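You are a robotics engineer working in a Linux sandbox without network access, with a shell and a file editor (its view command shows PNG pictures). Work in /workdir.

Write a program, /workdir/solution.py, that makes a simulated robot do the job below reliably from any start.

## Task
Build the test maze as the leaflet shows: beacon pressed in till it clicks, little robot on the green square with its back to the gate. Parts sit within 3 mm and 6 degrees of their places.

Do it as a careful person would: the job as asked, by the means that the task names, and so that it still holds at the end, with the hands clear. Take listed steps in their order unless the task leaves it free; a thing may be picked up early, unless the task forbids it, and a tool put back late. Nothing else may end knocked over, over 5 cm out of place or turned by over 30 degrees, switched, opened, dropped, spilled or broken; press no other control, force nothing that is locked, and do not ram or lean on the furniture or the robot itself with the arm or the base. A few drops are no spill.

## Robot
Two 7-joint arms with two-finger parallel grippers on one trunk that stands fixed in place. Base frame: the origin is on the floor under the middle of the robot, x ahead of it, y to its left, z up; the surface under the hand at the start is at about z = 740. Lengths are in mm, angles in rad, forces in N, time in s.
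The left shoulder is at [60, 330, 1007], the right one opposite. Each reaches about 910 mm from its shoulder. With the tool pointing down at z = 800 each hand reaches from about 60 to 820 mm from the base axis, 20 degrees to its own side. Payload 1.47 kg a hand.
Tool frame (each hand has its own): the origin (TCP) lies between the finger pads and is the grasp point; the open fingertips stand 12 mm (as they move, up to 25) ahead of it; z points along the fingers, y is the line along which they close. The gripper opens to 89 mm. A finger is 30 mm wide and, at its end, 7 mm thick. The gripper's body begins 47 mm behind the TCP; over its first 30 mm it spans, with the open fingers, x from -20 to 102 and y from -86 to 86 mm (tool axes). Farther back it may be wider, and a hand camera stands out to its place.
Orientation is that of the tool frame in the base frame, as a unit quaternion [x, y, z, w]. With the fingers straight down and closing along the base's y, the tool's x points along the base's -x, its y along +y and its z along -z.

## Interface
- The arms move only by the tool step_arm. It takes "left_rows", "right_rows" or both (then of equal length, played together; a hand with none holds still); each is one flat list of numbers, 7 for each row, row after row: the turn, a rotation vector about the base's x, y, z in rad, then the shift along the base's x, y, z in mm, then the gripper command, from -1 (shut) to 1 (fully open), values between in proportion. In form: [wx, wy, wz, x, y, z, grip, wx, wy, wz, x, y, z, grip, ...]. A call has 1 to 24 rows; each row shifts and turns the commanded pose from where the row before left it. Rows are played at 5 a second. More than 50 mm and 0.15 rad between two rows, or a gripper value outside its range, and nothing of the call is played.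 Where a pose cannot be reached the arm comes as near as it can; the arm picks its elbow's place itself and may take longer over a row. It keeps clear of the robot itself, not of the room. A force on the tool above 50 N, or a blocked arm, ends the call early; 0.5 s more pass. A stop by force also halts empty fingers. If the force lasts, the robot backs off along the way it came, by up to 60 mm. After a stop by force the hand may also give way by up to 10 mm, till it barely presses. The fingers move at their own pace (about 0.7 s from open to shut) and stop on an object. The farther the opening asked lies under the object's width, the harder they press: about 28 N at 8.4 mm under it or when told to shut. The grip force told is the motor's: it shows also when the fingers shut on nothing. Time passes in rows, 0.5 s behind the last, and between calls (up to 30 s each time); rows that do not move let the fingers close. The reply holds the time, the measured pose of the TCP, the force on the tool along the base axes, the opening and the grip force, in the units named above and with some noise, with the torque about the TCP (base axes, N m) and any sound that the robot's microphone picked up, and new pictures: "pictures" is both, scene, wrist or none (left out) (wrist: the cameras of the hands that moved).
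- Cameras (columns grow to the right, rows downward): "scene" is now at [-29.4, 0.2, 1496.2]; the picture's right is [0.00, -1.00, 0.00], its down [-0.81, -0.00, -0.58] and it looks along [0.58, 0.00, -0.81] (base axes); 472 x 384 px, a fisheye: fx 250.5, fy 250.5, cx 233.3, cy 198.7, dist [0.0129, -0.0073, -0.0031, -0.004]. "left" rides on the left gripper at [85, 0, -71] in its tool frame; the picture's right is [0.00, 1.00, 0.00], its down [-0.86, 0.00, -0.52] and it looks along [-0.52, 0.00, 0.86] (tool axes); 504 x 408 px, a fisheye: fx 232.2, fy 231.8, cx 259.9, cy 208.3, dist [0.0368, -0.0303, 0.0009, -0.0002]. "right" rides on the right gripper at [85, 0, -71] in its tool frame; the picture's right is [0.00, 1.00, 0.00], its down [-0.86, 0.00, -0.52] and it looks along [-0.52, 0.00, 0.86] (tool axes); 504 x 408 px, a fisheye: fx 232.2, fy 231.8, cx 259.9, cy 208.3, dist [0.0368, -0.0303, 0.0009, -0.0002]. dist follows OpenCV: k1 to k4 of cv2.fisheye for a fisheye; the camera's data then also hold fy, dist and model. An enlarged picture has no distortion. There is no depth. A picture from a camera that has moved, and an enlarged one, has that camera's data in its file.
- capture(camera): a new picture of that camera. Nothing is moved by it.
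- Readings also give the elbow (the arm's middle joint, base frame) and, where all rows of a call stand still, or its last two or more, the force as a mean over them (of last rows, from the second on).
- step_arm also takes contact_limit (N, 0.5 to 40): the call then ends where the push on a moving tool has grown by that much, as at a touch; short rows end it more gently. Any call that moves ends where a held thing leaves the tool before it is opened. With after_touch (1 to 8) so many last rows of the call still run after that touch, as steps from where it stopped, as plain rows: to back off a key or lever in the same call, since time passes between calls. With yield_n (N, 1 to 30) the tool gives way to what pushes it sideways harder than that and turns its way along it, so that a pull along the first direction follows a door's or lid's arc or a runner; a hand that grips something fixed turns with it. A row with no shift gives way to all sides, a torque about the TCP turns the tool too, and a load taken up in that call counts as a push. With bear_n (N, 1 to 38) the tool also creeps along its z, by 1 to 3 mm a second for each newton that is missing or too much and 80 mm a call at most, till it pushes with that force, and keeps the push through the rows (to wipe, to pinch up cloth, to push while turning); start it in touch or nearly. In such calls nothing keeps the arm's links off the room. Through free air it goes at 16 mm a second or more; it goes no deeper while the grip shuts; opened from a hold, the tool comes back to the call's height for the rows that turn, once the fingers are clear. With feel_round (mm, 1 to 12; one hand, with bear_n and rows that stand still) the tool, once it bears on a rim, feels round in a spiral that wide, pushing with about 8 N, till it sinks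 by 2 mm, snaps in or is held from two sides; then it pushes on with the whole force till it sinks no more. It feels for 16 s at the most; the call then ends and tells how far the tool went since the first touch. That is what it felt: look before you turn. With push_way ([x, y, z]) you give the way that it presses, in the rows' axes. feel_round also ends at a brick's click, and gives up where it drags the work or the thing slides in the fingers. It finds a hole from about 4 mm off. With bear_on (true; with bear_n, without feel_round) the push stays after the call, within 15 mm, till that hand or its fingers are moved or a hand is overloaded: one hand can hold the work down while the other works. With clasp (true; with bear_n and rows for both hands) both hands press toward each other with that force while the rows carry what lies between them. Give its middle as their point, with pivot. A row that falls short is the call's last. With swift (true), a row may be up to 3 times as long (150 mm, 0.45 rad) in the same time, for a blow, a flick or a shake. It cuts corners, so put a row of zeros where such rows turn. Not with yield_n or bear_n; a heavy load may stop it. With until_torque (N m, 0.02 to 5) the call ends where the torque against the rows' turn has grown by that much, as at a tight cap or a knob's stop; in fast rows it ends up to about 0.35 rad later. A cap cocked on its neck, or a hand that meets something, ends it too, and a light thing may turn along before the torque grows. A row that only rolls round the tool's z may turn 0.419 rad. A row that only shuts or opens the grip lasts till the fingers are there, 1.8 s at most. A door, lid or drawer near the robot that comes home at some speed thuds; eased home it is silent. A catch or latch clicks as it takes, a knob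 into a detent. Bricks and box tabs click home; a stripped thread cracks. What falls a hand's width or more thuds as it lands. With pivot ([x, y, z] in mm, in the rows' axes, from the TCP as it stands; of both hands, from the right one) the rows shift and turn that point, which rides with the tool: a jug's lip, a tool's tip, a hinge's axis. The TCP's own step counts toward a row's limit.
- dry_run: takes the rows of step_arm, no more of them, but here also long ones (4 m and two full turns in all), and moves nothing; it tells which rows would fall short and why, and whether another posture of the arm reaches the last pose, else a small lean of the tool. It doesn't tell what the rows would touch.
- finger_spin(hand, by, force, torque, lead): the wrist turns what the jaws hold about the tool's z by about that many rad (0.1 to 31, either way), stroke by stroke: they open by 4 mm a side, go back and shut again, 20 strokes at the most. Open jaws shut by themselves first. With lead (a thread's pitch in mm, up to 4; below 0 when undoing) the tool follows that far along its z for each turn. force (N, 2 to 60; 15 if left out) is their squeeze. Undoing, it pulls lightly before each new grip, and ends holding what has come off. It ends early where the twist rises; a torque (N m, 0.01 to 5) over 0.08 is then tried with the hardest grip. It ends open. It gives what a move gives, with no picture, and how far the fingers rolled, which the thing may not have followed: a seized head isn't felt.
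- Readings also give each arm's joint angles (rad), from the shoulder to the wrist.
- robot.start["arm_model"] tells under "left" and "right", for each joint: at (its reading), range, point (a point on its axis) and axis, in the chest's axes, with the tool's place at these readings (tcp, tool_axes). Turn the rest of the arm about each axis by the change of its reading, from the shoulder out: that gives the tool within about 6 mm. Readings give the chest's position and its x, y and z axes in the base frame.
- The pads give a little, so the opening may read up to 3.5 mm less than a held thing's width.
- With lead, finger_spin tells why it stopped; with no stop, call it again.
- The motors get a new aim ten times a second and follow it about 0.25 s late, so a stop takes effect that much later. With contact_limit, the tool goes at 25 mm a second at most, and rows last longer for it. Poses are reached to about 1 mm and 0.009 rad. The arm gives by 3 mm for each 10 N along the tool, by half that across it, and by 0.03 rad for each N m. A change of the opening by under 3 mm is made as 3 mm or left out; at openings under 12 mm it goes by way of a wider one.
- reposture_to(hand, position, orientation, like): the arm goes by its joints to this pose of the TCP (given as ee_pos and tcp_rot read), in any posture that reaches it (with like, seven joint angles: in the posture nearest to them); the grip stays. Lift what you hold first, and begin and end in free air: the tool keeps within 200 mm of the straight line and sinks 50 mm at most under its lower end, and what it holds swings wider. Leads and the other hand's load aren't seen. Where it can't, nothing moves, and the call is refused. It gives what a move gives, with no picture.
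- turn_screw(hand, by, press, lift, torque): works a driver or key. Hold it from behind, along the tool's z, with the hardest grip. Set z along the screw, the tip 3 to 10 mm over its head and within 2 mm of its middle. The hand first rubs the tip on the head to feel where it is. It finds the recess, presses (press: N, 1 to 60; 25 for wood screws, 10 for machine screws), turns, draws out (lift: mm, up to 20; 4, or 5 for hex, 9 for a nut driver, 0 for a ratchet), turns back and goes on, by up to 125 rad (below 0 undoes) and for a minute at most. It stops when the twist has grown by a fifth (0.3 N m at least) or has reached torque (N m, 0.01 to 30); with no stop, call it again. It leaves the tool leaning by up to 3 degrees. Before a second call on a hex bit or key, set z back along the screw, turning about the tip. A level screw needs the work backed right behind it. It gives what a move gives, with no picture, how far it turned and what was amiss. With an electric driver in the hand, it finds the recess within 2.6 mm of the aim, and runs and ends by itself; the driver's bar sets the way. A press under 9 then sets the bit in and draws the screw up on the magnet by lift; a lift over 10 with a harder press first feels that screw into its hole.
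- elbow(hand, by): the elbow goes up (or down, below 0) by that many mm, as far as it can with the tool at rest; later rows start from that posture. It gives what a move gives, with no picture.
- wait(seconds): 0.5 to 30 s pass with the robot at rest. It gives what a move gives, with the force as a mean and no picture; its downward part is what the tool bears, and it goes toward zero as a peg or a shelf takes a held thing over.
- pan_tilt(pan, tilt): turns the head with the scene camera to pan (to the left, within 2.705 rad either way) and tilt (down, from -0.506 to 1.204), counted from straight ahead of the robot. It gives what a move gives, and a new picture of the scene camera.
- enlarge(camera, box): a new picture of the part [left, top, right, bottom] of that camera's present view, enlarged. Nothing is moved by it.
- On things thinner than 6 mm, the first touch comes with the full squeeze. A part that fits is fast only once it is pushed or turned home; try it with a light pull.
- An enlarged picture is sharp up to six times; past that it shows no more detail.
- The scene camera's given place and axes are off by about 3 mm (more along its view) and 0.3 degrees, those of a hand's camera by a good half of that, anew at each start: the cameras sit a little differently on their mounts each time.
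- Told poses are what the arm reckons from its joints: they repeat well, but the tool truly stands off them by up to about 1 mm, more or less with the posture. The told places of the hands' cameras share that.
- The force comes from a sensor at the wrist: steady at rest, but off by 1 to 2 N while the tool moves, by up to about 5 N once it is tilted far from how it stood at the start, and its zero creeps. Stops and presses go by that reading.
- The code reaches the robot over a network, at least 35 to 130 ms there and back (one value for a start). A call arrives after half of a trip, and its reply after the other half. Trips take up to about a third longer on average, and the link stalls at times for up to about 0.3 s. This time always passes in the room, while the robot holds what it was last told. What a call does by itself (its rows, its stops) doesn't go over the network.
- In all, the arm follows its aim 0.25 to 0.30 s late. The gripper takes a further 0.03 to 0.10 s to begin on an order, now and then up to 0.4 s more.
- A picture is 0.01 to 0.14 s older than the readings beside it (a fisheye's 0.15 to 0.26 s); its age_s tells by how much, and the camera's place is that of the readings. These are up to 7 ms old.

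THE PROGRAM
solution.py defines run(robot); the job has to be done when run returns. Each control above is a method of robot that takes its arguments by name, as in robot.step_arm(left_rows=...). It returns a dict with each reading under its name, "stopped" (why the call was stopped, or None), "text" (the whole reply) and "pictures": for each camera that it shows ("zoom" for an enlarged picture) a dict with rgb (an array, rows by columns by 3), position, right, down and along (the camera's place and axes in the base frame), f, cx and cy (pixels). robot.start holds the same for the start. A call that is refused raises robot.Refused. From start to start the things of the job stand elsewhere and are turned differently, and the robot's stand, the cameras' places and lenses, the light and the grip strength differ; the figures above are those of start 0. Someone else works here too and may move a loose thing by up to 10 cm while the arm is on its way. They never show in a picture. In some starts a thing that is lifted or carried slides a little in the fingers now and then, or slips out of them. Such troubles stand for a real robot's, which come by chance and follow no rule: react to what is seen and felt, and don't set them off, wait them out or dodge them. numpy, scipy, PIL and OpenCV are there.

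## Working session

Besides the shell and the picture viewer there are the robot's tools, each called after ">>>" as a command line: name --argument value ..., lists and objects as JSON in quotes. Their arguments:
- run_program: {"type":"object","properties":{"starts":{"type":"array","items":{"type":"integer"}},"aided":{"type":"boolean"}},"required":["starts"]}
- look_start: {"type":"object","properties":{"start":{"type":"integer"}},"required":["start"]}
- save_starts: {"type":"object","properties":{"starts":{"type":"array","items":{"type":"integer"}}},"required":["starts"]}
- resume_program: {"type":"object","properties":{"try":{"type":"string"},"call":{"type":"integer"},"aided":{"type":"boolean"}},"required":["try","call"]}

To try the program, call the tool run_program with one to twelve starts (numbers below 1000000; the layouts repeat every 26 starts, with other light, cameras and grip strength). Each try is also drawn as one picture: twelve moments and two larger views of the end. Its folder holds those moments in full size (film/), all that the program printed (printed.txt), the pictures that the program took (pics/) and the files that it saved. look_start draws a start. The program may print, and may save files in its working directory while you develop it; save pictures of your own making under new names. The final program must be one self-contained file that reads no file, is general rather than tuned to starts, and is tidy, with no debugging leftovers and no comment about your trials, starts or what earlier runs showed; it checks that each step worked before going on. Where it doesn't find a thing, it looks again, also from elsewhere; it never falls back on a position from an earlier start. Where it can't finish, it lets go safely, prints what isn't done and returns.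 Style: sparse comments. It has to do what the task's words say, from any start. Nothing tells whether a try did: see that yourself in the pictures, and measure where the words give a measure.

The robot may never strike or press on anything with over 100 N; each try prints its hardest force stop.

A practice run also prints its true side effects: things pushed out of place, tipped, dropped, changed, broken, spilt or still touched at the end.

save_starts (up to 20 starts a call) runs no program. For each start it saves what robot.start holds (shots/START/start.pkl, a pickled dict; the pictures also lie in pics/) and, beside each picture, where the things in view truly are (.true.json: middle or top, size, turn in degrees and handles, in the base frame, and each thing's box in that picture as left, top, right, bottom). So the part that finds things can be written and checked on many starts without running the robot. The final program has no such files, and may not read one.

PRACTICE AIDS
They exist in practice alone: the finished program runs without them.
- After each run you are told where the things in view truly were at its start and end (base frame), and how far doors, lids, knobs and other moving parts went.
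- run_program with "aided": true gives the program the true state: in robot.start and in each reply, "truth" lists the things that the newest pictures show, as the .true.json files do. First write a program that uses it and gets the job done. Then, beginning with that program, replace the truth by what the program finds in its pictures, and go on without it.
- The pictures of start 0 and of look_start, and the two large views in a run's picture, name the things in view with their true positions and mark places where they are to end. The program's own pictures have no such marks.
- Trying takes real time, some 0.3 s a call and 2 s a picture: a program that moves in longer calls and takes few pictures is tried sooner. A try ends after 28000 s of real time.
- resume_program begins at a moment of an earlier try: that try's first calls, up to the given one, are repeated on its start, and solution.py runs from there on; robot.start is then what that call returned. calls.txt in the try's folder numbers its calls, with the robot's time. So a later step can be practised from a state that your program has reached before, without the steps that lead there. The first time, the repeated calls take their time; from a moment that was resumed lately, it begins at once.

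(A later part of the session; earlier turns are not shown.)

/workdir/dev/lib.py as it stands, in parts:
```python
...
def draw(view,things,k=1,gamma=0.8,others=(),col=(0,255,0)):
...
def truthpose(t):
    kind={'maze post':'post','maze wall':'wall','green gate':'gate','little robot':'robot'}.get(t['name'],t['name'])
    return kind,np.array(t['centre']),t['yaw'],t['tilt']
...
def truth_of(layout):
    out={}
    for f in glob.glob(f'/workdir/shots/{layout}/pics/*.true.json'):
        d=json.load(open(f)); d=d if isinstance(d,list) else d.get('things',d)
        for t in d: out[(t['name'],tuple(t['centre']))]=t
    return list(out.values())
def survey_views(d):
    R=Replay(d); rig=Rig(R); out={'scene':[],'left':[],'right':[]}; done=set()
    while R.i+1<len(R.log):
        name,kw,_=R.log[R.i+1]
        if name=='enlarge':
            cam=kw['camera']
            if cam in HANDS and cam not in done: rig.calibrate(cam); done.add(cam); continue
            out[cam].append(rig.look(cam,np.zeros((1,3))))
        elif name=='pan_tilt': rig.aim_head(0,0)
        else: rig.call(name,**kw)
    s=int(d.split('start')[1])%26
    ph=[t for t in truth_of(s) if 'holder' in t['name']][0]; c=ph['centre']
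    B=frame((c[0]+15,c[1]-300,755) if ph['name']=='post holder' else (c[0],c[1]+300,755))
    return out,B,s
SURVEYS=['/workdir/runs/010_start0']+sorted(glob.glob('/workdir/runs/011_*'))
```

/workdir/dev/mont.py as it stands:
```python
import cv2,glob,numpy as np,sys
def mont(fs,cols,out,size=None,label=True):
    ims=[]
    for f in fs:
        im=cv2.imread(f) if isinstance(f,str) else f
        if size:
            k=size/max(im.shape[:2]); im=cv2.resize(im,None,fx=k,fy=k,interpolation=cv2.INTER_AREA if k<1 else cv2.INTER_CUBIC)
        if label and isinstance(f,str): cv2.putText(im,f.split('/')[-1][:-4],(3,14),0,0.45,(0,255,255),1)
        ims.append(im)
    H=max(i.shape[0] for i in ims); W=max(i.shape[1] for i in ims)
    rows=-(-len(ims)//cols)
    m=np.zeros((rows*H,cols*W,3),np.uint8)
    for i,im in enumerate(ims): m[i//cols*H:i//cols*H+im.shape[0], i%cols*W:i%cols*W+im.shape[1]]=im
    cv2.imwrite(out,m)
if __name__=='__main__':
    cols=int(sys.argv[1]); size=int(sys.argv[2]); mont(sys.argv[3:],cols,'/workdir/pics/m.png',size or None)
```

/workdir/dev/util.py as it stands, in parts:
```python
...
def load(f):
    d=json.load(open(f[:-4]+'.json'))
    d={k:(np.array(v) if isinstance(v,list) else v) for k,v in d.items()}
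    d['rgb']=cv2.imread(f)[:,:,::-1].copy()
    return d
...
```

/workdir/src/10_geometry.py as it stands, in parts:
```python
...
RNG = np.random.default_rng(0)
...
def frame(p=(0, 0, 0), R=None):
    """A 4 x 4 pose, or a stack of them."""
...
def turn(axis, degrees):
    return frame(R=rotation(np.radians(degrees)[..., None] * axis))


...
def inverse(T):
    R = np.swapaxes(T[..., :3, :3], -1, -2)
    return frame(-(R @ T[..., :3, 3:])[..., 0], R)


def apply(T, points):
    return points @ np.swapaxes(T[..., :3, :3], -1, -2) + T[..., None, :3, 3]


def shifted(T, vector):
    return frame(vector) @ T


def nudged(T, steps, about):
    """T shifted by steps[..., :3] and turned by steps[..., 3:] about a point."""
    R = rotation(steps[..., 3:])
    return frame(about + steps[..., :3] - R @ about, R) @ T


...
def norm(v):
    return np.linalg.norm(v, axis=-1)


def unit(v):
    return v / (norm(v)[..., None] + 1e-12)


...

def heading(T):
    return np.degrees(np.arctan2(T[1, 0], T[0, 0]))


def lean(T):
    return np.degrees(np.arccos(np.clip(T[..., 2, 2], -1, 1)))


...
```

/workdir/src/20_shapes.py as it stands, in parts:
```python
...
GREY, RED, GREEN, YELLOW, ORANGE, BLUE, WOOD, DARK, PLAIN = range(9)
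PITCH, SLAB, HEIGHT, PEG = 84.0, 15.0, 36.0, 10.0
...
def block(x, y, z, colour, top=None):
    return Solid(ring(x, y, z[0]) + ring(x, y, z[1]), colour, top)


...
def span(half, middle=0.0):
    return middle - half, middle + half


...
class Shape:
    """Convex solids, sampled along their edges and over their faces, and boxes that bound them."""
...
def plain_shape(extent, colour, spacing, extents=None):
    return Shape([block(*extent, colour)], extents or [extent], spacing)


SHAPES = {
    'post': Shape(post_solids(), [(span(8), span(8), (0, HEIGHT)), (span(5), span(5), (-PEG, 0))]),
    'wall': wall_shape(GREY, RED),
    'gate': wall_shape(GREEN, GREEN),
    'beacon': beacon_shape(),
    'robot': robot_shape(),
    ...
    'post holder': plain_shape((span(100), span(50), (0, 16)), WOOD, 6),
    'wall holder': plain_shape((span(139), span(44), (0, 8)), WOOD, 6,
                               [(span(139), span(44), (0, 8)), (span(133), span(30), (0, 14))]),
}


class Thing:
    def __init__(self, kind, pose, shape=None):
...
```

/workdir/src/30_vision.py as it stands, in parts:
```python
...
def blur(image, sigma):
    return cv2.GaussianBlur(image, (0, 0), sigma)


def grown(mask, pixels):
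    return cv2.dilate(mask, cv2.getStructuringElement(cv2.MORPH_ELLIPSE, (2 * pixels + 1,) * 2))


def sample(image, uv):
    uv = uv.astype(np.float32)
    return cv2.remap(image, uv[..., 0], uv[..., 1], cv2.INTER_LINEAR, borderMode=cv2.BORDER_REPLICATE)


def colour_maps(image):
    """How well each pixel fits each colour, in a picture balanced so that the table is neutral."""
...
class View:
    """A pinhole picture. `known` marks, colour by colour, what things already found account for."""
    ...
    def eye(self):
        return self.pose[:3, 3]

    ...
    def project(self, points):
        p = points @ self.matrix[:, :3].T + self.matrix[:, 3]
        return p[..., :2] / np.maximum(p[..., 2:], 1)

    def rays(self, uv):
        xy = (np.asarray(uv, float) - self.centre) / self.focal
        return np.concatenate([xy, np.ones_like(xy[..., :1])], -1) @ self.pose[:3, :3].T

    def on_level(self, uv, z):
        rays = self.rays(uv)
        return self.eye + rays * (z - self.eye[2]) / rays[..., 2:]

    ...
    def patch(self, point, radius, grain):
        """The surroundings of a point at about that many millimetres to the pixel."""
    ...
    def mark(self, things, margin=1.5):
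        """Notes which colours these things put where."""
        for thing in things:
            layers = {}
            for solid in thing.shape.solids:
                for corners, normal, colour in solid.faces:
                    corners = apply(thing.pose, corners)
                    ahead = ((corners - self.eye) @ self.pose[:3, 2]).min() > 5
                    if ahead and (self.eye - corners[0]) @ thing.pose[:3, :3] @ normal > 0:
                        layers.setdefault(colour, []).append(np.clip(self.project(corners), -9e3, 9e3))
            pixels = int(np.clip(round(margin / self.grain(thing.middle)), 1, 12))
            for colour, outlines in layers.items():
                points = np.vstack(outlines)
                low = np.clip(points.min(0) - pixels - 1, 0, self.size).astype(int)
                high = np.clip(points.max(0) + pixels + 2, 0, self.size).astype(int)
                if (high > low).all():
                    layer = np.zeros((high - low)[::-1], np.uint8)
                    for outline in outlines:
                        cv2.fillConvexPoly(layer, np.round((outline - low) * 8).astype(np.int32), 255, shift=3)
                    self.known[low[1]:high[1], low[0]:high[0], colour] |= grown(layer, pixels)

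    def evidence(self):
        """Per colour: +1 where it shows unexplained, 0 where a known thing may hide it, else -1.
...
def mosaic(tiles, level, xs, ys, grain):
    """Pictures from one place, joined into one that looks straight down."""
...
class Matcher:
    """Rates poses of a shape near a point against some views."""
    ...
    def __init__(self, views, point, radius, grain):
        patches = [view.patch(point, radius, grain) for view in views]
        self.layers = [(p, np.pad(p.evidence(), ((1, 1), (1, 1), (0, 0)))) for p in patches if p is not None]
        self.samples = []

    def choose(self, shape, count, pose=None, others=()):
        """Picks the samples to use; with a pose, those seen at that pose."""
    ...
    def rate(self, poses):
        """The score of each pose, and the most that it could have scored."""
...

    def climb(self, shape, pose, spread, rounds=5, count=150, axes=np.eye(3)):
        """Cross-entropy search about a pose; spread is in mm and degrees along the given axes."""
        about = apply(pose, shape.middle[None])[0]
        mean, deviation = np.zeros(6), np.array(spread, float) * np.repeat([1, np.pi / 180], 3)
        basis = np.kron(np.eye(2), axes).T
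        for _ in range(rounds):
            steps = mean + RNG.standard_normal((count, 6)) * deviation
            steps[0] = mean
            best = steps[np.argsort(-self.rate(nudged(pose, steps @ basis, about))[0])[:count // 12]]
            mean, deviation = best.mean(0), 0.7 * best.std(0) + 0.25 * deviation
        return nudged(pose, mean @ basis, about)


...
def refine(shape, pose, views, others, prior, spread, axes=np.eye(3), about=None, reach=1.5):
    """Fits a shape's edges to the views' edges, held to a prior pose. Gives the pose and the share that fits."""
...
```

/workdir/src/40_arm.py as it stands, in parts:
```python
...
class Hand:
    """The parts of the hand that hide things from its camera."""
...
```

View /workdir/pics/a.png

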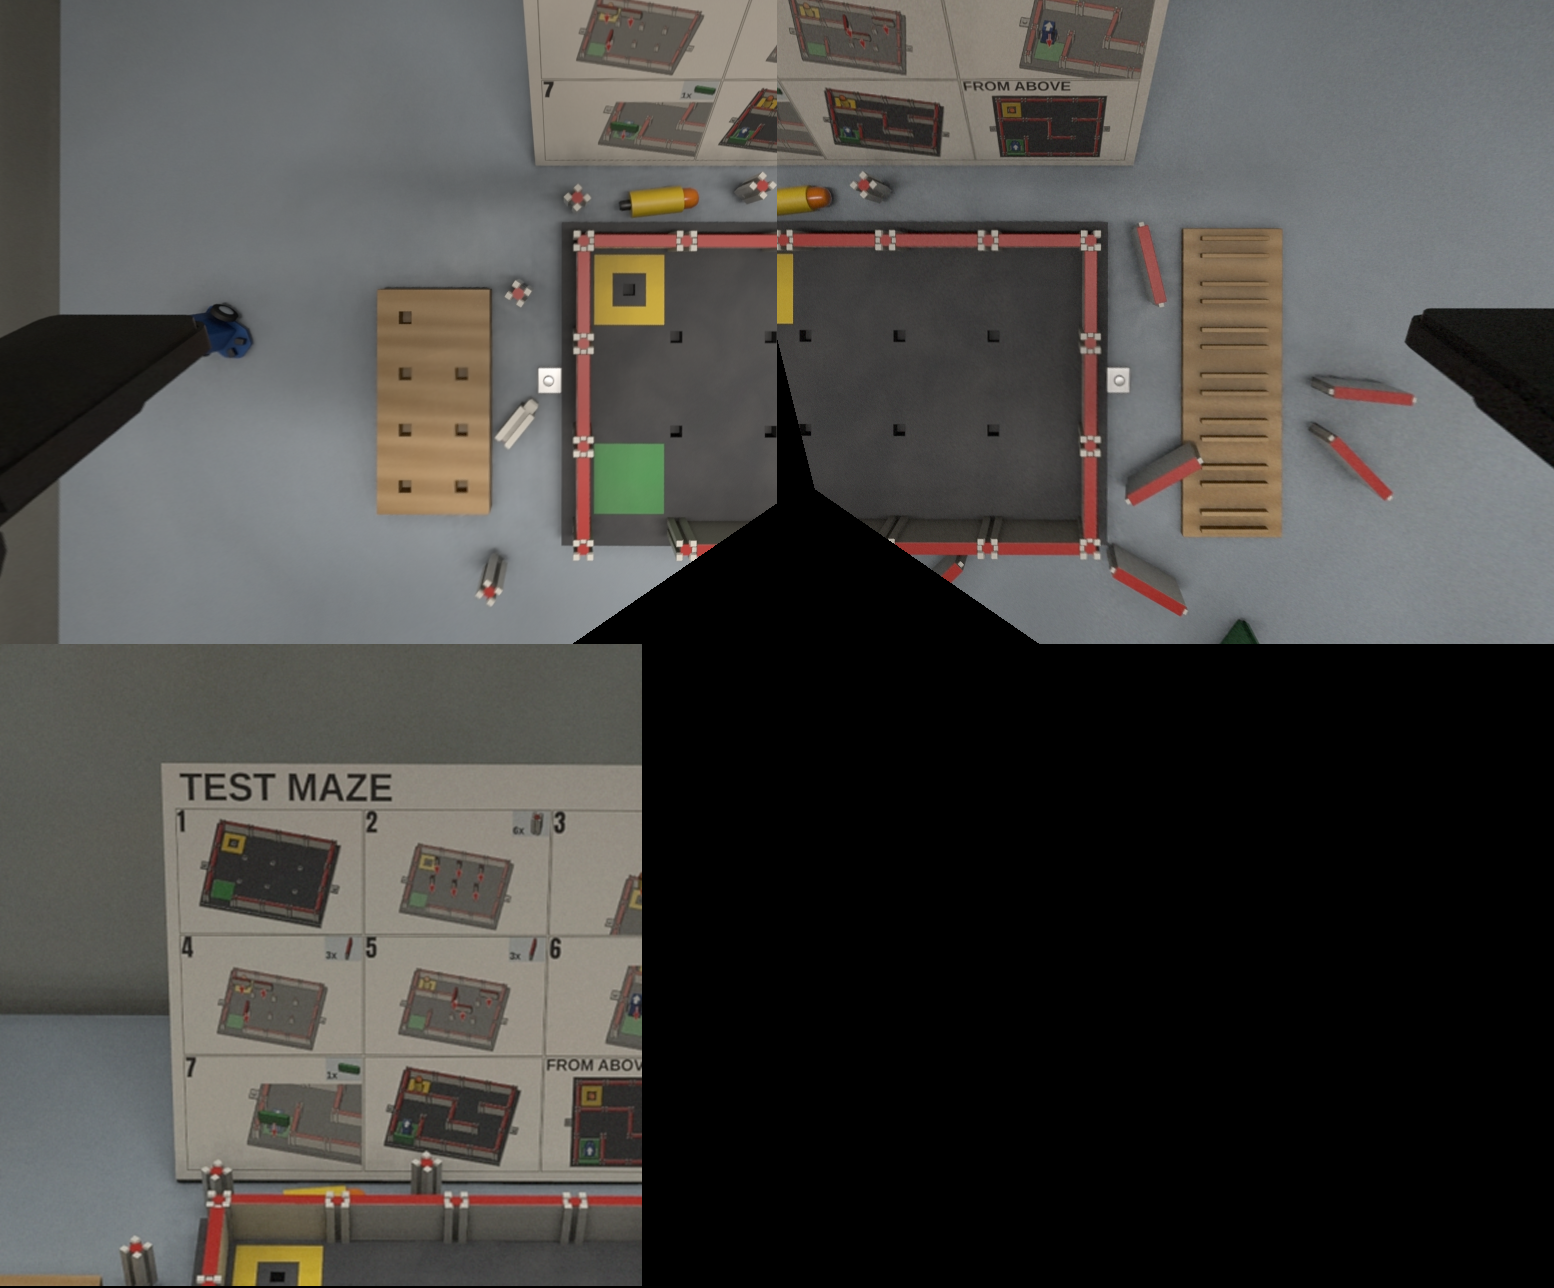

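```bash
cd /workdir && cat > /tmp/a.py <<'E'
exec(open('/workdir/dev/lib.py').read())
sh=Shape([block((0,0.2),span(210),(0,297),GREY)],[((0,4),span(210),(0,297))],8)
bs=SHAPES['board']
ims=[]
for d in SURVEYS[:13:2]:
    out,B,s=survey_views(d)
    V={'scene':out['scene'][:8],'left':out['left'][:6],'right':out['right'][:6]}
    ms=[]
    for c,vs in V.items():
        b=B
        for reach in (8,4,2): b,share=refine(bs,b,vs,[],B,(9,9,9,2,2,2),reach=reach)
        for v in out[c]: v.pose=B@inverse(b)@v.pose
        m=mosaic(vs,750,(270,980),(-640,640),0.9); m.mark([Thing('board',B)]+m.hand)
        px=m.image[::5,::5][(m.valid[::5,::5]>0)&(m.known[::5,::5].max(2)==0)]
        ch=np.log(px+.01); ch-=ch[:,1:2]; g=np.exp(-np.median(ch,0)).astype(np.float32)
        m.image*=g; ms.append(m)
        for v in out[c]: v.image*=g
    base=frame((B[0,3]+200,B[1,3],743))@turn(Y,30)
    M=Matcher(ms,base[:3,3]+(60,0,0),480,3).choose(sh,200,base)
    grid=np.array(list(itertools.product(range(-40,100,5),range(-250,251,7),range(-9,10,3))),float)
    P=frame(base[:3,3]+grid*(1,1,0))@turn(Z,grid[:,2])@turn(Y,30)
    sc=M.rate(P)[0]; p=P[sc.argmax()]
    vs=ms+[out['scene'][8]]
    for reach in (8,4,2): p,share=refine(sh,p,vs,[Thing('board',B)],p,(9,9,9,3,3,3),reach=reach)
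    print(s,p[:3,3]-(B[0,3],B[1,3],0),heading(p).round(1),lean(p).round(1),round(share,2))
    if s in (4,6):
        a,b=np.meshgrid(np.arange(215,-215,-.6),np.arange(302,-5,-.6))
        pts=apply(p,np.stack([0*a,a,b],-1).reshape(-1,3)).reshape(a.shape+(3,))
        ims.append((sample(out['scene'][8].image,out['scene'][8].project(pts))**.8*255).astype(np.uint8)[:,:,::-1].copy())
        ims.append((sample(ms[2].image,ms[2].project(pts))**.8*255).astype(np.uint8)[:,:,::-1].copy())
mont(ims,2,'/workdir/pics/a.png')
E
python3 /tmp/a.py
```

```text
0 [210.04 123.03 743.26] -0.3 32.1 0.32
2 [192.37  57.35 745.58] -0.3 29.5 0.81
4 [214.33   2.67 747.08] -0.1 38.7 0.5
6 [189.57  47.95 745.94] 0.7 31.4 0.61
8 [201.39   0.06 748.46] -0.1 28.8 0.83
10 [198.78   3.34 745.27] 1.2 29.8 0.86
12 [192.45  45.81 744.67] -2.3 26.2 0.59
```

View /workdir/pics/a.png

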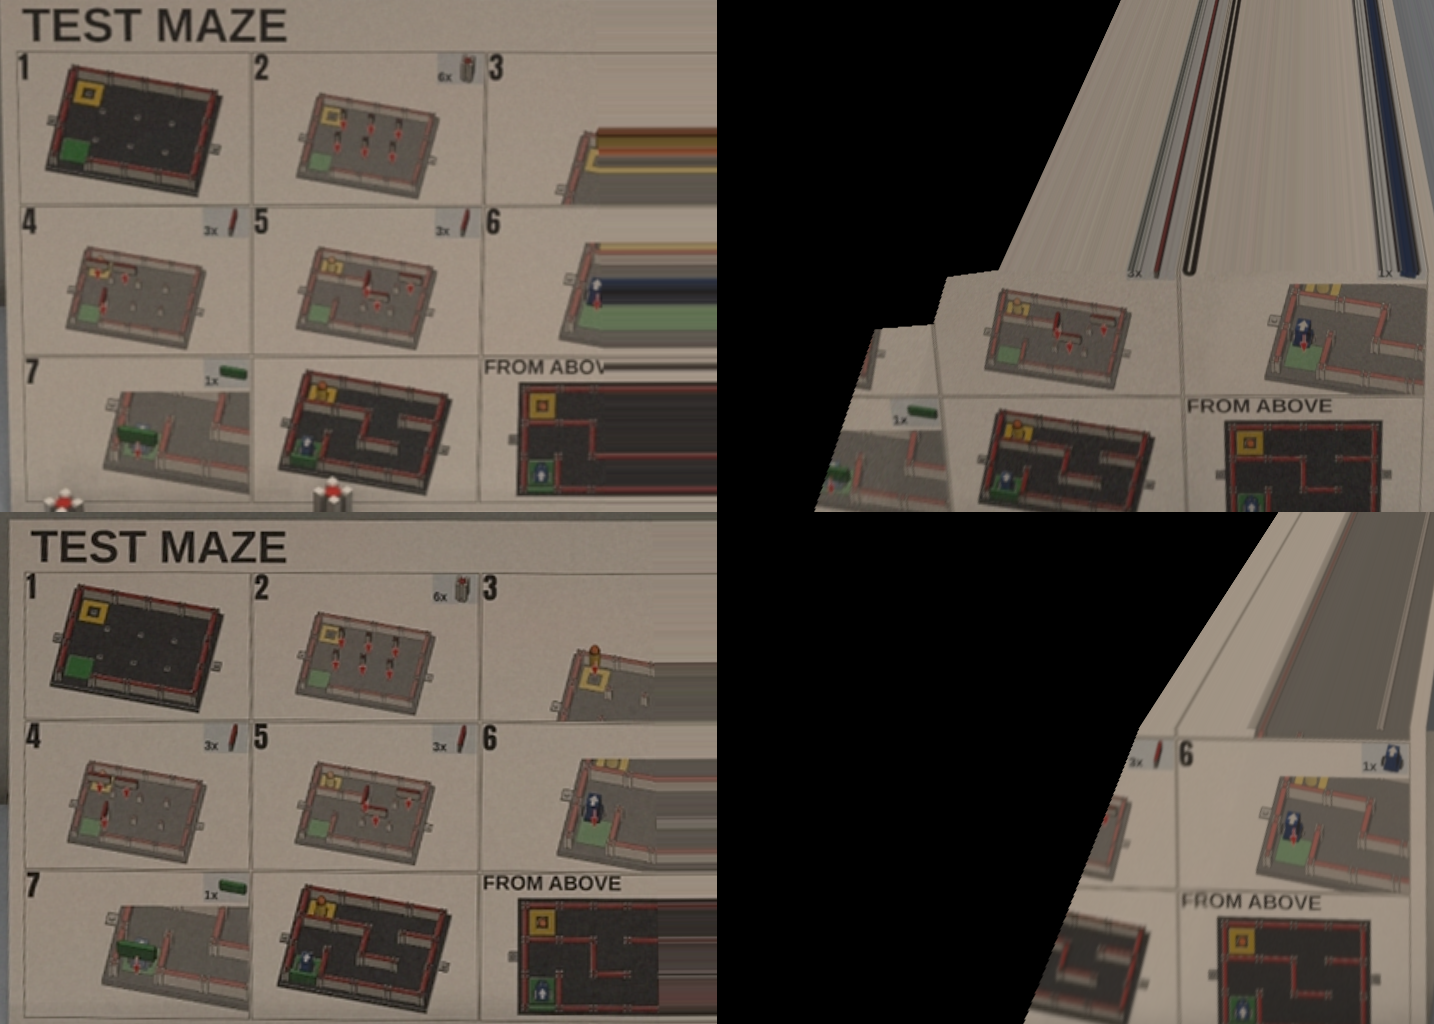

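```bash
cd /workdir && cat > /tmp/a.py <<'E'
exec(open('/workdir/dev/lib.py').read())
bs=SHAPES['board']
store={}
for d in SURVEYS:
    out,B,s=survey_views(d)
    V={'scene':out['scene'][:8],'left':out['left'][:6],'right':out['right'][:6]}
    ms=[]
    for c,vs in V.items():
        b=B
        for reach in (8,4,2): b,share=refine(bs,b,vs,[],B,(9,9,9,2,2,2),reach=reach)
        for v in out[c]: v.pose=B@inverse(b)@v.pose
        ys={'scene':(-640,640),'left':(-60,640),'right':(-640,60)}[c]
        m=mosaic(vs,750,(270 if c=='scene' else 380,980),ys,0.85); m.mark([Thing('board',B)]+m.hand)
        px=m.image[::5,::5][(m.valid[::5,::5]>0)&(m.known[::5,::5].max(2)==0)]
        ch=np.log(px+.01); ch-=ch[:,1:2]; g=np.exp(-np.median(ch,0)).astype(np.float32)
        m.image*=g; ms.append(m)
    pickle.dump(([(m.image.astype(np.float16),m.pose,m.focal,m.centre,m.valid.astype(bool),[(h.pose) for h in m.hand]) for m in ms],B),open(f'/workdir/dev/sv{s}.pkl','wb'))
E
python3 /tmp/a.py; cat >> dev/lib.py <<'E'
def stored(s):
    L,B=pickle.load(open(f'/workdir/dev/sv{s}.pkl','rb')); ms=[]
    for im,pose,f,c,valid,hands in L:
        m=View(im.astype(np.float32),pose,f,c,valid.astype(np.float32)); m.hand=[Hand(h,88.8) for h in hands]; ms.append(m)
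    return ms,B
PAL=np.array([(200,200,200),(0,0,255),(0,200,0),(0,255,255),(0,128,255),(255,80,0),(30,70,120)],np.float32)
def classes(v):
    e=np.maximum(v.evidence()[...,:DARK],0); return np.clip(e@PAL,0,255).astype(np.uint8)
E
cat > /tmp/a.py <<'E'
exec(open('/workdir/dev/lib.py').read())
sh=Shape([block((0,0.2),span(210),(0,297),GREY)],[((0,4),span(210),(0,297))],8)
ims=[]
for s in range(13):
    ms,B=stored(s)
    for m in ms: m.mark([Thing('board',B)]+m.hand)
    base=frame((B[0,3]+200,B[1,3],744))@turn(Y,30)
    M=Matcher(ms,base[:3,3]+(60,0,0),480,3).choose(sh,200,base)
    grid=np.array(list(itertools.product(range(-40,100,5),range(-250,251,7),range(-9,10,3))),float)
    P=frame(base[:3,3]+grid*(1,1,0))@turn(Z,grid[:,2])@turn(Y,30)
    sc=M.rate(P)[0]; p0=p=P[sc.argmax()]
    M=Matcher(ms,p[:3,3]+(60,0,0),300,2).choose(sh,300,p)
    p1=p=M.climb(sh,p,(4,4,1,0,2,1.5),7,300)
    p,share=refine(sh,p,ms,[Thing('board',B)],p,(3,3,3,.1,2,2),reach=2)
    print(s,p0[:3,3]-(B[0,3],B[1,3],0),p1[:3,3]-(B[0,3],B[1,3],0),p[:3,3]-(B[0,3],B[1,3],0),heading(p).round(1),lean(p).round(1),round(share,2))
    if s in (0,4,8):
        ims+=[cv2.resize(classes(ms[0]),None,fx=.5,fy=.5,interpolation=cv2.INTER_AREA)]
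        ims+=[cv2.resize(np.hstack([classes(m) for m in ms[1:]]),None,fx=.5,fy=.5,interpolation=cv2.INTER_AREA)]
mont(ims,2,'/workdir/pics/a.png')
E
python3 /tmp/a.py
```

```text
0 [210. 114. 744.] [204.58 123.25 750.77] [204.5  122.51 750.62] -0.9 35.5 0.36
1 [190.  30. 744.] [180.65  28.74 751.7 ] [180.5   28.62 752.16] 1.3 37.0 0.41
2 [205.  58. 744.] [192.78  56.59 753.95] [193.8   55.88 753.83] 1.5 34.7 0.47
3 [190.  30. 744.] [178.19  30.26 755.35] [177.14  29.8  754.77] -1.0 37.3 0.56
4 [200.   2. 744.] [195.48   0.75 752.41] [194.97   0.01 751.99] 0.0 34.9 0.81
5 [205.  16. 744.] [194.35  16.78 753.05] [194.2   17.32 753.46] 0.7 35.5 0.49
6 [190.  44. 744.] [179.46  45.61 750.44] [180.68  46.13 748.73] 0.5 35.0 0.49
7 [200.  65. 744.] [194.51  66.97 747.16] [196.36  68.45 744.75] -0.7 33.5 0.33
8 [200.   2. 744.] [191.77  -1.   750.35] [193.09  -0.08 748.45] 0.1 33.1 0.86
9 [215.  30. 744.] [210.78  35.53 748.45] [212.15  35.7  746.43] -1.2 33.4 0.19
10 [200.   2. 744.] [198.23   3.77 745.77] [198.79   3.35 745.23] 1.2 29.9 1.0
11 [195. -19. 744.] [187.13 -22.64 749.59] [190.38 -22.22 745.26] 3.5 30.5 0.99
12 [205.  44. 744.] [193.66  46.51 750.75] [194.3   45.63 749.78] 0.2 36.2 0.42
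```

View /workdir/pics/a.png

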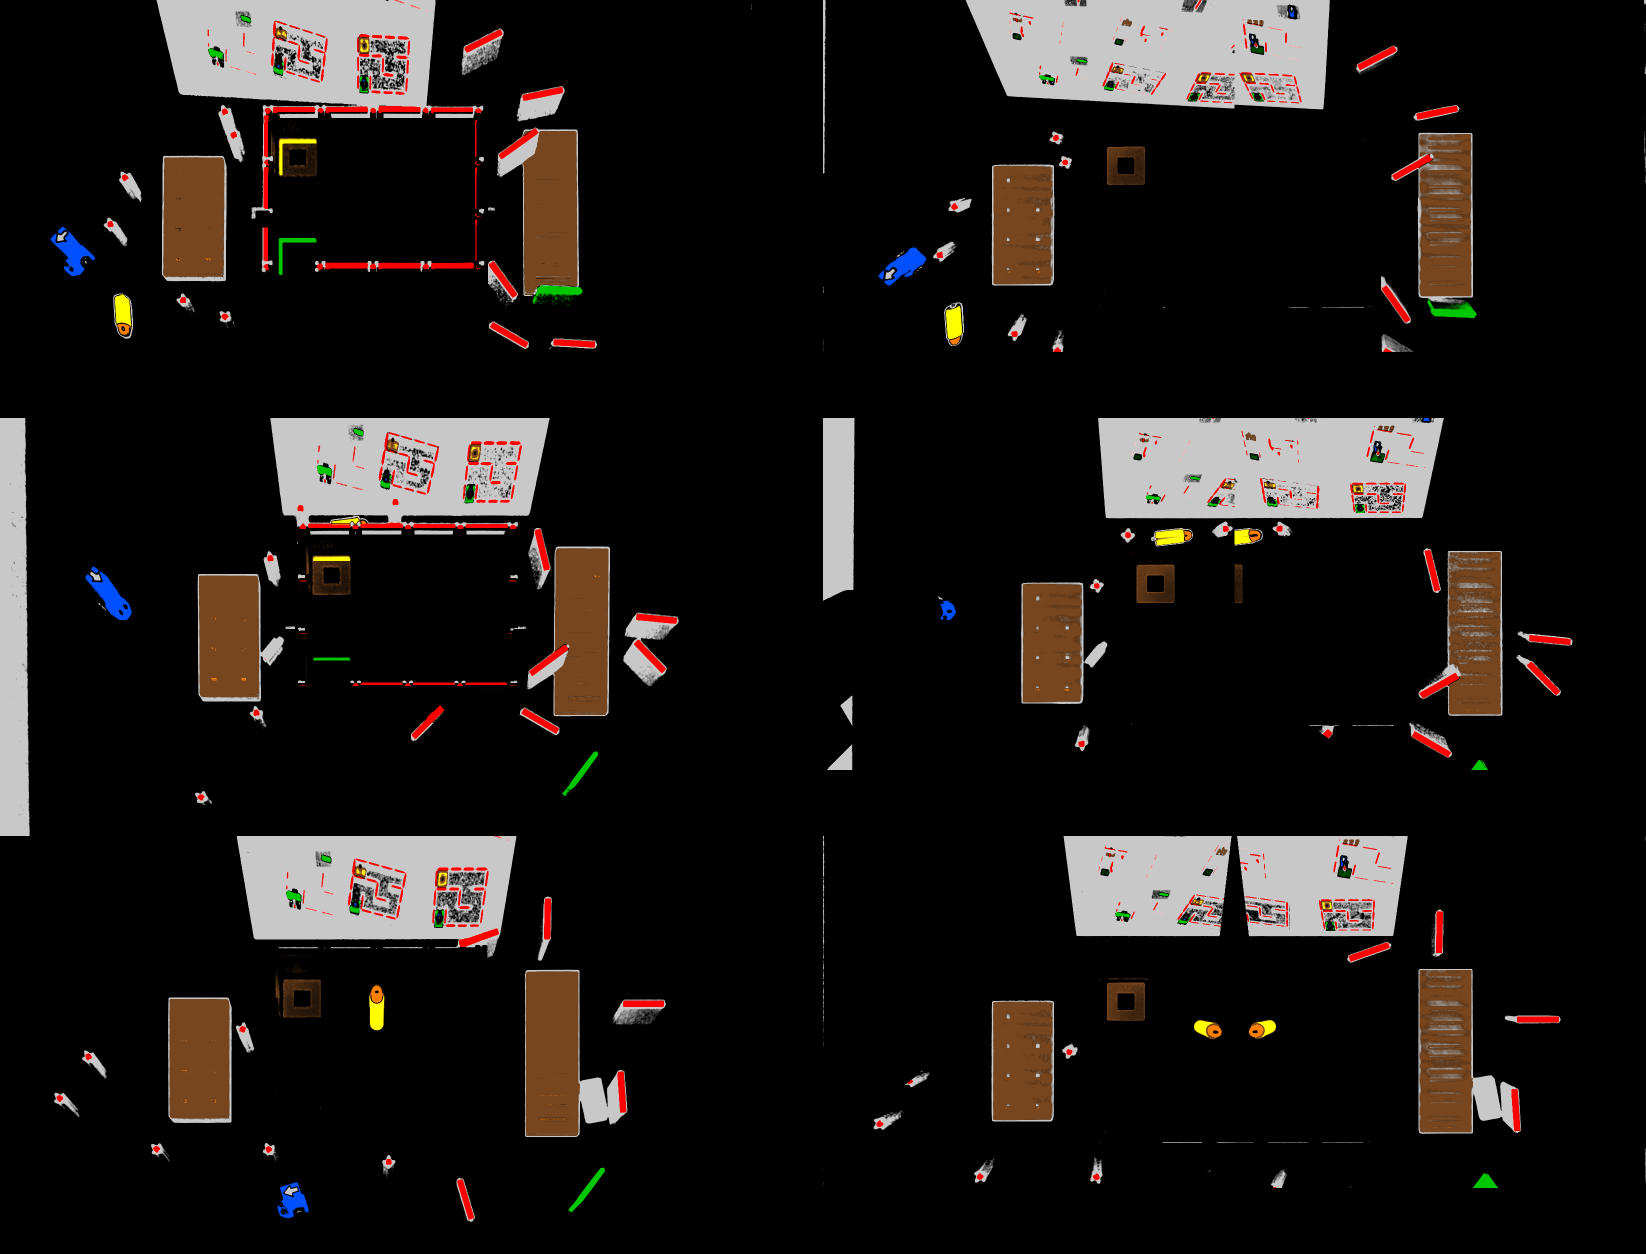

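```bash
cd /workdir && python3 - <<'E'
s=open('src/20_shapes.py').read()
s=s.replace("""[(span(139), span(44), (0, 8)), (span(133), span(30), (0, 14))]),
}
""","""[(span(139), span(44), (0, 8)), (span(133), span(30), (0, 14))]),
    'leaflet': plain_shape(((0, 0.2), span(210), (0, 297)), GREY, 8, [((0, 6), span(210), (-4, 297))]),
}
PARTS = {'post': 6, 'wall': 6, 'gate': 1, 'beacon': 1, 'robot': 1}
""")
open('src/20_shapes.py','w').write(s)
s=open('src/10_geometry.py').read()
s=s.replace("""def heading(T):""","""def combinations(*values):
    return np.array(list(itertools.product(*values)), float)


def heading(T):""")
open('src/10_geometry.py','w').write(s)
s=open('src/30_vision.py').read()
s=s.replace("""                    if ahead and (self.eye - corners[0]) @ thing.pose[:3, :3] @ normal > 0:
                        layers""","""                    if ahead and (self.eye - corners[0]) @ thing.pose[:3, :3] @ normal > 0:
                        colour = PLAIN if thing.kind == 'leaflet' else colour
                        layers""")
s=s.replace("""        self.layers = [(p, np.pad""","""        self.layers = [(p, np.pad""")
s=s.replace("""    def climb(self,""","""    def best(self, poses):
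        scores = [self.rate(poses[i:i + 2000])[0] for i in range(0, len(poses), 2000)]
        return poses[np.argsort(-np.concatenate(scores))]

    def climb(self,""")
open('src/30_vision.py','w').write(s)
E
cat > src/45_scene.py <<'E'
# ---------------------------------------------------------------- what stands on the table

WALL_RESTS = [np.eye(4), turn(X, 90), turn(X, 180), turn(Y, 90)]
RESTS = {'post': [np.eye(4), turn(Y, 90), turn(Y, 180)], 'wall': WALL_RESTS, 'gate': WALL_RESTS[:2] + WALL_RESTS[3:],
         'beacon': [np.eye(4), turn(Y, 90)],
         'robot': [np.eye(4), turn(X, 107), turn(X, -107), turn(Y, -90), turn(Y, 113)]}
SHOWN_BY = {GREY: ('post', 'wall'), RED: ('post', 'wall'), GREEN: ('gate',), YELLOW: ('beacon',), BLUE: ('robot',)}


def balance(view):
    """Gains that make the table neutral; they are applied to the view."""
    pixels = np.log(view.image[(view.valid > 0.5) & (view.known.max(2) == 0)][::20] + 0.01)
    tints = pixels - pixels[:, 1:2]
    tint = np.median(tints, 0)
    for spread in (0.1, 0.06, 0.04):
        tint = np.median(tints[norm(tints - tint) <= max(spread, norm(tints - tint).min())], 0)
    gains = np.exp(-tint).astype(np.float32)
    view.image *= gains
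    return gains


def locate(kind, views, poses, spread, others=()):
    """The best of these poses of a large thing, refined; None if it doesn't fit."""
    shape, places = SHAPES[kind], apply(poses, SHAPES[kind].middle[None])[:, 0]
    matcher = Matcher(views, places.mean(0), shape.radius + norm(np.ptp(places, axis=0)) / 2, 3.5)
    pose = matcher.choose(shape, 150, poses[len(poses) // 2]).best(poses)[0]
    matcher = Matcher(views, apply(pose, shape.middle[None])[0], shape.radius + 20, 1.5).choose(shape, 400, pose, others)
    pose = matcher.climb(shape, pose, (4, 4, 0, 0, 0, 2))
    pose, _ = refine(shape, pose, views, others, pose, spread, reach=2.5)
    score, most = matcher.rate(pose[None])
    return Thing(kind, pose) if score[0] > 0.35 * most[0] else None


def lowest(kind, pose):
    return apply(pose, SHAPES[kind].corners)[..., 2].min(-1)


class Scene:
    """The fixtures and the parts, as last seen."""

    def __init__(self, board):
        self.board, self.fixtures, self.parts = board, [board], []
        self.table = board.pose[2, 3] - SLAB
        self.limits = np.array([(250, 1000), (-650, 650)])

    def things(self, *but):
        return [thing for thing in self.fixtures + self.parts if thing not in but]

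    def fixture(self, kind):
        return next((thing for thing in self.fixtures if thing.kind == kind), None)

    def find_fixtures(self, views):
        x, y, _ = self.board.pose[:3, 3]
        for view in views:
            view.mark([self.board] + view.hand)
        grid = combinations(np.arange(160, 300, 5) + x, np.arange(-252, 253, 7) + y, [self.table + 5], range(-9, 10, 3))
        poses = frame(grid[:, :3]) @ turn(Z, grid[:, 3]) @ turn(Y, 30)
        found = [locate('leaflet', views, poses, (3, 3, 0.3, 0.05, 0.3, 2), self.fixtures)]
        for kind in ('post holder', 'wall holder'):
            grid = combinations(np.arange(-80, 81, 10) + x, np.arange(-420, 421, 7) + y, [self.table], range(-20, 21, 5))
            found.append(locate(kind, views, frame(grid[:, :3]) @ turn(Z, grid[:, 3]), (3, 3, 0.1, 0.03, 0.03, 2)))
        self.fixtures = [self.board] + [thing for thing in found if thing]

    def find_edges(self, view):
        """Notes how far the table reaches to either side."""
        colours = colour_maps(blur(view.image, 2))
        plain = (colours.max(2) < 0.3) & (view.valid > 0.5)
        columns = np.flatnonzero(plain.sum(0) > 0.15 * len(plain))
        ends = view.on_level([(columns[-1], 0), (columns[0], 0)], self.table)[:, 1]
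        self.limits[1] = ends + (12, -12)

    def support(self, points):
        """The height of what lies under each point."""
        heights = np.full(len(points), self.table)
        for thing in self.fixtures:
            if thing.kind != 'leaflet':
                box, half = thing.pose @ thing.shape.boxes[0], thing.shape.halves[0]
                over = (abs(apply(inverse(box), points)[:, :2]) < half[:2]).all(1)
                heights[over] = box[2, 3] + half[2]
        return heights

    def guesses(self, kind, colour, view, uv, count):
        """Resting poses of a part that put a spot of this colour on a pixel."""
        shape, rests = SHAPES[kind], np.array(RESTS[kind])
        odds = np.r_[4, 4, np.ones(len(rests) - 2)] if kind != 'robot' else np.r_[6, np.ones(len(rests) - 1)]
        poses = turn(Z, RNG.uniform(0, 360, count)) @ rests[RNG.choice(len(rests), count, p=odds / odds.sum())]
        spots = shape.spots[shape.spots[:, 7] == colour]
        spots = spots[RNG.choice(len(spots), count, p=spots[:, 6] / spots[:, 6].sum())]
        offsets, normals = ((poses[:, :3, :3] @ spots[:, k:k + 3, None])[..., 0] for k in (0, 3))
        ray, heights = view.rays(uv), offsets[:, 2] - lowest(kind, poses)
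        raised = RNG.choice([0, 6, SLAB], count, p=[0.7, 0.15, 0.15])
        poses[:, :3, 3] = view.eye + ray * ((self.table + raised + heights - view.eye[2]) / ray[2])[:, None] - offsets
        under = self.support(apply(poses, shape.middle[None])[:, 0]) - self.table
        return poses[(normals @ ray < 0.2) & ((raised > 0) == (under > 0))]

    def fit(self, kind, pose, views, spread, others):
        """Fits a part from a rough pose. Gives the pose, its score and the share of the most it could score."""
        shape = SHAPES[kind]
        middle = apply(pose, shape.middle[None])[0]
        matcher = Matcher(views, middle, shape.radius + 3 * spread[0], 0.9)
        if not matcher.layers:
            return pose, 0.0, 0.0
        pose = matcher.choose(shape, 120, pose, others).climb(shape, pose, spread, 6, 200)
        patches = [p for p in (view.patch(middle, shape.radius + 3 * spread[0], 0.2) for view in views) if p]
        pose, _ = refine(shape, pose, patches, others, pose, (2, 2, 2, 3, 3, 5))
        rest = self.resting(kind, pose)
        if rest is not None:
            pose, _ = refine(shape, rest, patches, others, rest, (2, 2, 0.4, 0.1, 0.1, 5))
        score, most = matcher.choose(shape, 250, pose, others).rate(pose[None])
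        return pose, score[0], score[0] / most[0]

    def resting(self, kind, pose):
        """The pose laid level on the table, if that changes it little."""
        ups = [Z, -Z, X, -X, Y, -Y]
        if kind == 'beacon':
            ups = [Z, unit(pose[2, :3] * (1, 1, 0))]
        up = pose[:3, :3] @ max(ups, key=lambda u: pose[2, :3] @ u)
        level = nudged(pose, np.r_[0, 0, 0, np.cross(up, Z)], apply(pose, SHAPES[kind].middle[None])[0])
        gap = lowest(kind, level) - self.table
        return shifted(level, (0, 0, -gap)) if up[2] > np.cos(np.radians(4)) and abs(gap) < 2.5 else None

    def explain(self, colour, view, uv, views):
        """The part that best accounts for a colour at a pixel, if any does."""
        point = view.on_level(uv, self.table + 25)
        matcher, trials = Matcher(views, point, 95, 1.6), []
        for kind in SHOWN_BY[colour]:
            shape = SHAPES[kind]
            poses = matcher.choose(shape, 110).best(self.guesses(kind, colour, view, uv, 5000))
            for _ in range(3):
                if len(poses):
                    pose = matcher.climb(shape, poses[0], (3, 3, 2, 4, 4, 8), 5, 120)
                    trials.append((matcher.rate(pose[None])[0][0], kind, pose))
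                    moves = norm(apply(poses, shape.middle[None])[:, 0] - apply(poses[0], shape.middle[None]))
                    poses = poses[(moves > 8) | (poses[:, :3, 2] @ poses[0, :3, 2] < 0.8)]
        trials = sorted(trials, key=lambda trial: -trial[0])
        fits = [(*self.fit(kind, pose, views, (1.5, 1.5, 2, 4, 4, 4), self.things()), kind)
                for score, kind, pose in trials[:3] if score > max(0, 0.7 * trials[0][0])]
        fits = [fit for fit in fits if fit[2] > 0.3 and self.plausible(fit[3], fit[0])]
        if not fits:
            return None
        pose, score, quality, kind = max(fits, key=lambda fit: fit[1])
        part = Thing(kind, pose)
        part.quality = quality
        return part

    def plausible(self, kind, pose):
        middle = apply(pose, SHAPES[kind].middle[None])[0]
        on_table = ((self.limits[:, 0] < middle[:2]) & (middle[:2] < self.limits[:, 1])).all()
        return on_table and lowest(kind, pose) > self.table - 6 and all(
            norm(part.middle - middle) > 8 for part in self.parts)

    def discover(self, views, held=()):
        """Adds parts for the colours that no known thing accounts for."""
        for view in views:
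            view.known[:] = 0
            view.mark(self.things() + view.hand + list(held), 2.5)
        found, tried = [], []
        for colours, least in (((BLUE, YELLOW, GREEN), 0.45), ((RED,), 0.6), ((RED,), 0.22), ((GREY,), 0.6)):
            for view in views:
                for colour, uv in self.peaks(view, colours, least):
                    point = view.on_level(uv, self.table + 25)
                    known = view.known[int(uv[1]), int(uv[0]), colour]
                    if known or any(norm(point - p) < 14 and c == colour and v is view for c, v, p in tried):
                        continue
                    tried.append((colour, view, point))
                    part = self.explain(colour, view, uv, views)
                    if part:
                        self.parts.append(part)
                        found.append(part)
                        for other in views:
                            other.mark([part], 2.5)
        return found

    def peaks(self, view, colours, least):
        """Pixels in the middle of unexplained patches of these colours, the strongest first."""
        centre = view.on_level(view.size / 2, self.table)
        coarse = view.patch(centre, 3000, 1.3)
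        evidence, found = np.maximum(coarse.evidence(), 0), []
        grain = coarse.grain(centre)
        for colour in colours:
            strength = blur(evidence[..., colour], 3.2 / grain) * (evidence[..., colour] > 0.5)
            for v, u in np.argwhere((strength > least) & (strength >= grown(strength, int(10 / grain)))):
                uv = (np.array([u, v]) - coarse.centre) * view.focal / coarse.focal + view.centre
                x, y, _ = view.on_level(uv, self.table + 15)
                if self.limits[0, 0] < x < self.limits[0, 1] and self.limits[1, 0] < y < self.limits[1, 1]:
                    found.append((strength[v, u], colour, np.clip(uv, 0, view.size - 1)))
        return [peak[1:] for peak in sorted(found, key=lambda peak: -peak[0])]


E
cat > /tmp/a.py <<'E'
exec(open('/workdir/dev/lib.py').read())
bs=SHAPES['board']
for d in SURVEYS:
    out,B,s=survey_views(d)
    V={'scene':out['scene'][:8],'left':out['left'][:6],'right':out['right'][:6]}
    ms=[]
    for c,vs in V.items():
        ys={'scene':(-640,640),'left':(-60,640),'right':(-640,60)}[c]
        m=mosaic(vs,750,(270 if c=='scene' else 380,980),ys,0.85); m.mark([Thing('board',B)]+m.hand,10); balance(m); m.known[:]=0
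        g=combinations(range(-14,15,7),range(-14,15,7),[0])
        b=locate('board',[m],frame(g)@B,(5,5,5,.5,.5,3)).pose
        b,share=refine(bs,b,[m],[],b,(5,5,5,1,1,3),reach=2)
        m.pose=B@inverse(b)@m.pose; ms.append(m); print((b[:3,3]-B[:3,3]).round(1),round(share,2),end=' ')
    print()
    pickle.dump(([(m.image.astype(np.float16),m.pose,m.focal,m.centre,m.valid.astype(bool),[(h.pose) for h in m.hand]) for m in ms],B),open(f'/workdir/dev/sv{s}.pkl','wb'))
E
python3 /tmp/a.py
cat > dev/detect.py <<'E'
exec(open('/workdir/dev/lib.py').read())
for s in map(int,sys.argv[1:]):
    ms,B=stored(s); t=time.time()
    sc=Scene(Thing('board',B)); sc.find_edges(ms[0]); sc.find_fixtures(ms); t1=time.time()-t
    sc.discover(ms)
    print(s,'t %.1f %.1f'%(t1,time.time()-t),sc.limits[1],[(f.kind[:4],*(f.pose[:2,3]-B[:2,3]).round().tolist(),round(float(heading(f.pose)),1)) for f in sc.fixtures[1:]])
    left=list(sc.parts); errs=[]
    for tr in truth_of(s):
        kind,c,yaw,tilt=truthpose(tr)
        if kind not in PARTS: continue
        near=[p for p in left if p.kind==kind and norm(p.middle-c)<15]
        if not near: print('   MISSING',kind,c,yaw,tilt); continue
        p=min(near,key=lambda p:norm(p.middle-c)); left.remove(p)
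        e=p.middle-c; dl=lean(p.pose)-tilt
        errs.append(e)
        if norm(e)>3 or abs(dl)>3 or p.quality<.45: print('   off',kind,c,e.round(1),'lean',lean(p.pose).round(1),tilt,'q %.2f'%p.quality)
    for p in left: print('   EXTRA',p,lean(p.pose).round(),'q %.2f'%p.quality)
    pickle.dump([(t.kind,t.pose) for t in sc.things()],open(f'/workdir/dev/scene{s}.pkl','wb'))
    if len(sys.argv)==2:
        cv2.imwrite('/workdir/pics/a.png',draw(ms[0],sc.things()))
        cv2.imwrite('/workdir/pics/b.png',np.hstack([draw(m,sc.things()) for m in ms[1:]]))
E
python3 dev/detect.py 0 1 2 3
```

```text
[4.3 8.  8.2] 0.82 [ 1.3 -0.1 -0.4] 0.81 [ 0.1  0.8 -1. ] 0.74 
[10.  -1.8  5.2] 0.82 [ 1.6 -0.5 -0.2] 0.76 [ 1.3  0.2 -0.5] 0.81 
[1.4 3.6 1.4] 0.77 [-0.2 -1.6 -0.9] 0.75 [ 0.6  0.4 -1.1] 0.73 
[1.4 1.4 1.4] 0.78 [ 2.5 -0.5 -1. ] 0.76 [1.8 0.1 0.2] 0.77 
[4.1 0.5 5.2] 0.81 [ 1.  -1.   1.2] 0.77 [ 1.7 -0.8 -1.5] 0.74 
[-1.7  0.5  0. ] 0.83 [ 1.6  0.8 -1.5] 0.82 [ 1.5  0.3 -0.6] 0.8 
[ 1.9 -6.   5.9] 0.83 [ 2.   0.1 -1.3] 0.77 [ 1.6 -0.2 -1.4] 0.71 
[ 0.7 -5.4 -4. ] 0.81 [ 1.  -1.6 -0.7] 0.73 [-0.6  1.4  1.3] 0.72 
[-3.5  1.8  3.9] 0.8 [ 2.1 -0.8 -0.9] 0.8 [ 0.8  1.2 -1.5] 0.77 
[-1.  -3.8 -3.3] 0.82 [ 1.4  0.3 -0.9] 0.81 [1.3 1.5 0.2] 0.74 
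[ 1.2 -3.5  1. ] 0.81 [ 2.2  0.1 -1.4] 0.79 [-0.4  1.7  0.1] 0.79 
[-1.1 -0.7 -0.1] 0.8 [ 2.1 -1.2 -0.3] 0.78 [ 3.1 -0.2 -2.6] 0.77 
[-7.4  5.1  4.2] 0.83 [ 2.3 -0.3 -0.6] 0.75 [ 1.1 -1.6 -2.2] 0.76 
0 t 2.0 10.1 [-636  617] [('leaf', 191.0, 120.0, -3.1), ('post', -16.0, 300.0, -0.0), ('wall', -1.0, -301.0, 0.1)]
   off post [638. 397. 763.] [-1.4 -0.8  0. ] lean 7.0 0 q 0.44
   off wall [ 376. -325.  758.] [-2.6  0.6  3.3] lean 2.6 0 q 0.54
   off gate [ 464. -304.  758.] [-1.1  0.2  0. ] lean 0.1 0 q 0.45
   EXTRA post at [517, 257, 745] 85.0 q 0.40
   EXTRA wall at [944, -81, 747] 99.0 q 0.81
   EXTRA post at [473, -295, 749] 91.0 q 0.40
1 t 1.9 13.0 [-626  632] [('leaf', 197.0, 24.0, 3.4), ('post', -16.0, 300.0, 0.0), ('wall', -1.0, -300.0, 0.1)]
   off post [642. 451. 763.] [-2.2 -2.7  0.2] lean 0.0 0 q 0.41
   off wall [418.  63. 758.] [-1.4 -0.3  2.2] lean 5.3 0 q 0.57
   off wall [ 367. -252.  758.] [-0.8 -0.   2.9] lean 5.0 0 q 0.59
   off wall [ 895. -265.  758.] [-3.   1.2  1.4] lean 0.0 0 q 0.82
   off beacon [557. 203. 752.] [ 0.9 -0.  -1.2] lean 85.3 90 q 0.66
   EXTRA post at [807, -122, 749] 89.0 q 0.45
   EXTRA post at [804, -62, 746] 95.0 q 0.39
   EXTRA post at [802, -24, 748] 88.0 q 0.31
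   EXTRA post at [810, -161, 745] 90.0 q 0.53
   EXTRA post at [789, 215, 744] 90.0 q 0.38
   EXTRA post at [799, 32, 744] 90.0 q 0.47
   EXTRA post at [795, 115, 744] 90.0 q 0.45
   EXTRA post at [504, 272, 746] 90.0 q 0.31
   EXTRA post at [790, 161, 747] 91.0 q 0.34
   EXTRA post at [797, 68, 744] 90.0 q 0.38
2 t 2.7 29.5 [-639  628] [('leaf', 203.0, 55.0, 3.2), ('post', -16.0, 300.0, 0.1), ('wall', -2.0, -301.0, -0.1)]
   off robot [338. 115. 766.] [-0.7  6.2  0.5] lean 13.8 0 q 0.41
   off beacon [762. 351. 752.] [-2.9 -1.2  0.9] lean 90.0 90 q 0.73
   EXTRA post at [814, -109, 747] 98.0 q 0.40
   EXTRA post at [814, -46, 749] 89.0 q 0.33
   EXTRA post at [763, 362, 748] 91.0 q 0.31
   EXTRA post at [815, 1, 745] 92.0 q 0.32
   EXTRA wall at [615, -75, 770] 160.0 q 0.35
   EXTRA wall at [845, 44, 747] 91.0 q 0.40
   EXTRA post at [514, -178, 755] 98.0 q 0.36
   EXTRA post at [689, -177, 763] 91.0 q 0.34
   EXTRA wall at [708, -76, 770] 161.0 q 0.30
3 t 2.4 17.8 [-590  631] [('leaf', 202.0, 27.0, 6.9), ('post', -16.0, 300.0, -0.0), ('wall', -2.0, -301.0, 0.0)]
   off post [691. 444. 763.] [ 0.5 -0.5 -0.2] lean 0.0 0 q 0.41
   off post [545. 497. 763.] [-0.9 -1.7 -0.2] lean 0.0 0 q 0.45
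   off wall [ 416. -232.  758.] [-2.1  0.8  2.7] lean 3.0 0 q 0.55
   off gate [413. -53. 758.] [ 2.1 -0.8 -1.8] lean 6.3 0 q 0.55
   off robot [422. 149. 766.] [ 2.2 11.4  0.5] lean 6.9 0 q 0.35
   EXTRA wall at [859, -70, 747] 106.0 q 0.43
   EXTRA post at [843, -9, 749] 94.0 q 0.36
   EXTRA wall at [870, -116, 748] 93.0 q 0.43
   EXTRA wall at [855, 1, 743] 83.0 q 0.39
   EXTRA wall at [857, 76, 743] 100.0 q 0.42
   EXTRA post at [849, 138, 744] 92.0 q 0.34
   EXTRA post at [554, 322, 745] 90.0 q 0.35
   EXTRA post at [972, -136, 762] 167.0 q 0.31<string>:437: RuntimeWarning: divide by zero encountered in divide
<string>:437: RuntimeWarning: invalid value encountered in divide
```

```bash
cd /workdir && python3 dev/detect.py 2 2>&1 | head -1; python3 - <<'E'
import cv2,numpy as np
a=cv2.imread('/workdir/pics/a.png');b=cv2.imread('/workdir/pics/b.png')
cv2.imwrite('/workdir/pics/m.png',np.vstack([a[:,130:1400],cv2.resize(b[:520],(1270,401))]))
E
```

```text
2 t 2.2 23.2 [-639  628] [('leaf', 203.0, 56.0, 2.8), ('post', -16.0, 300.0, 0.0), ('wall', -2.0, -301.0, -0.1)]
```

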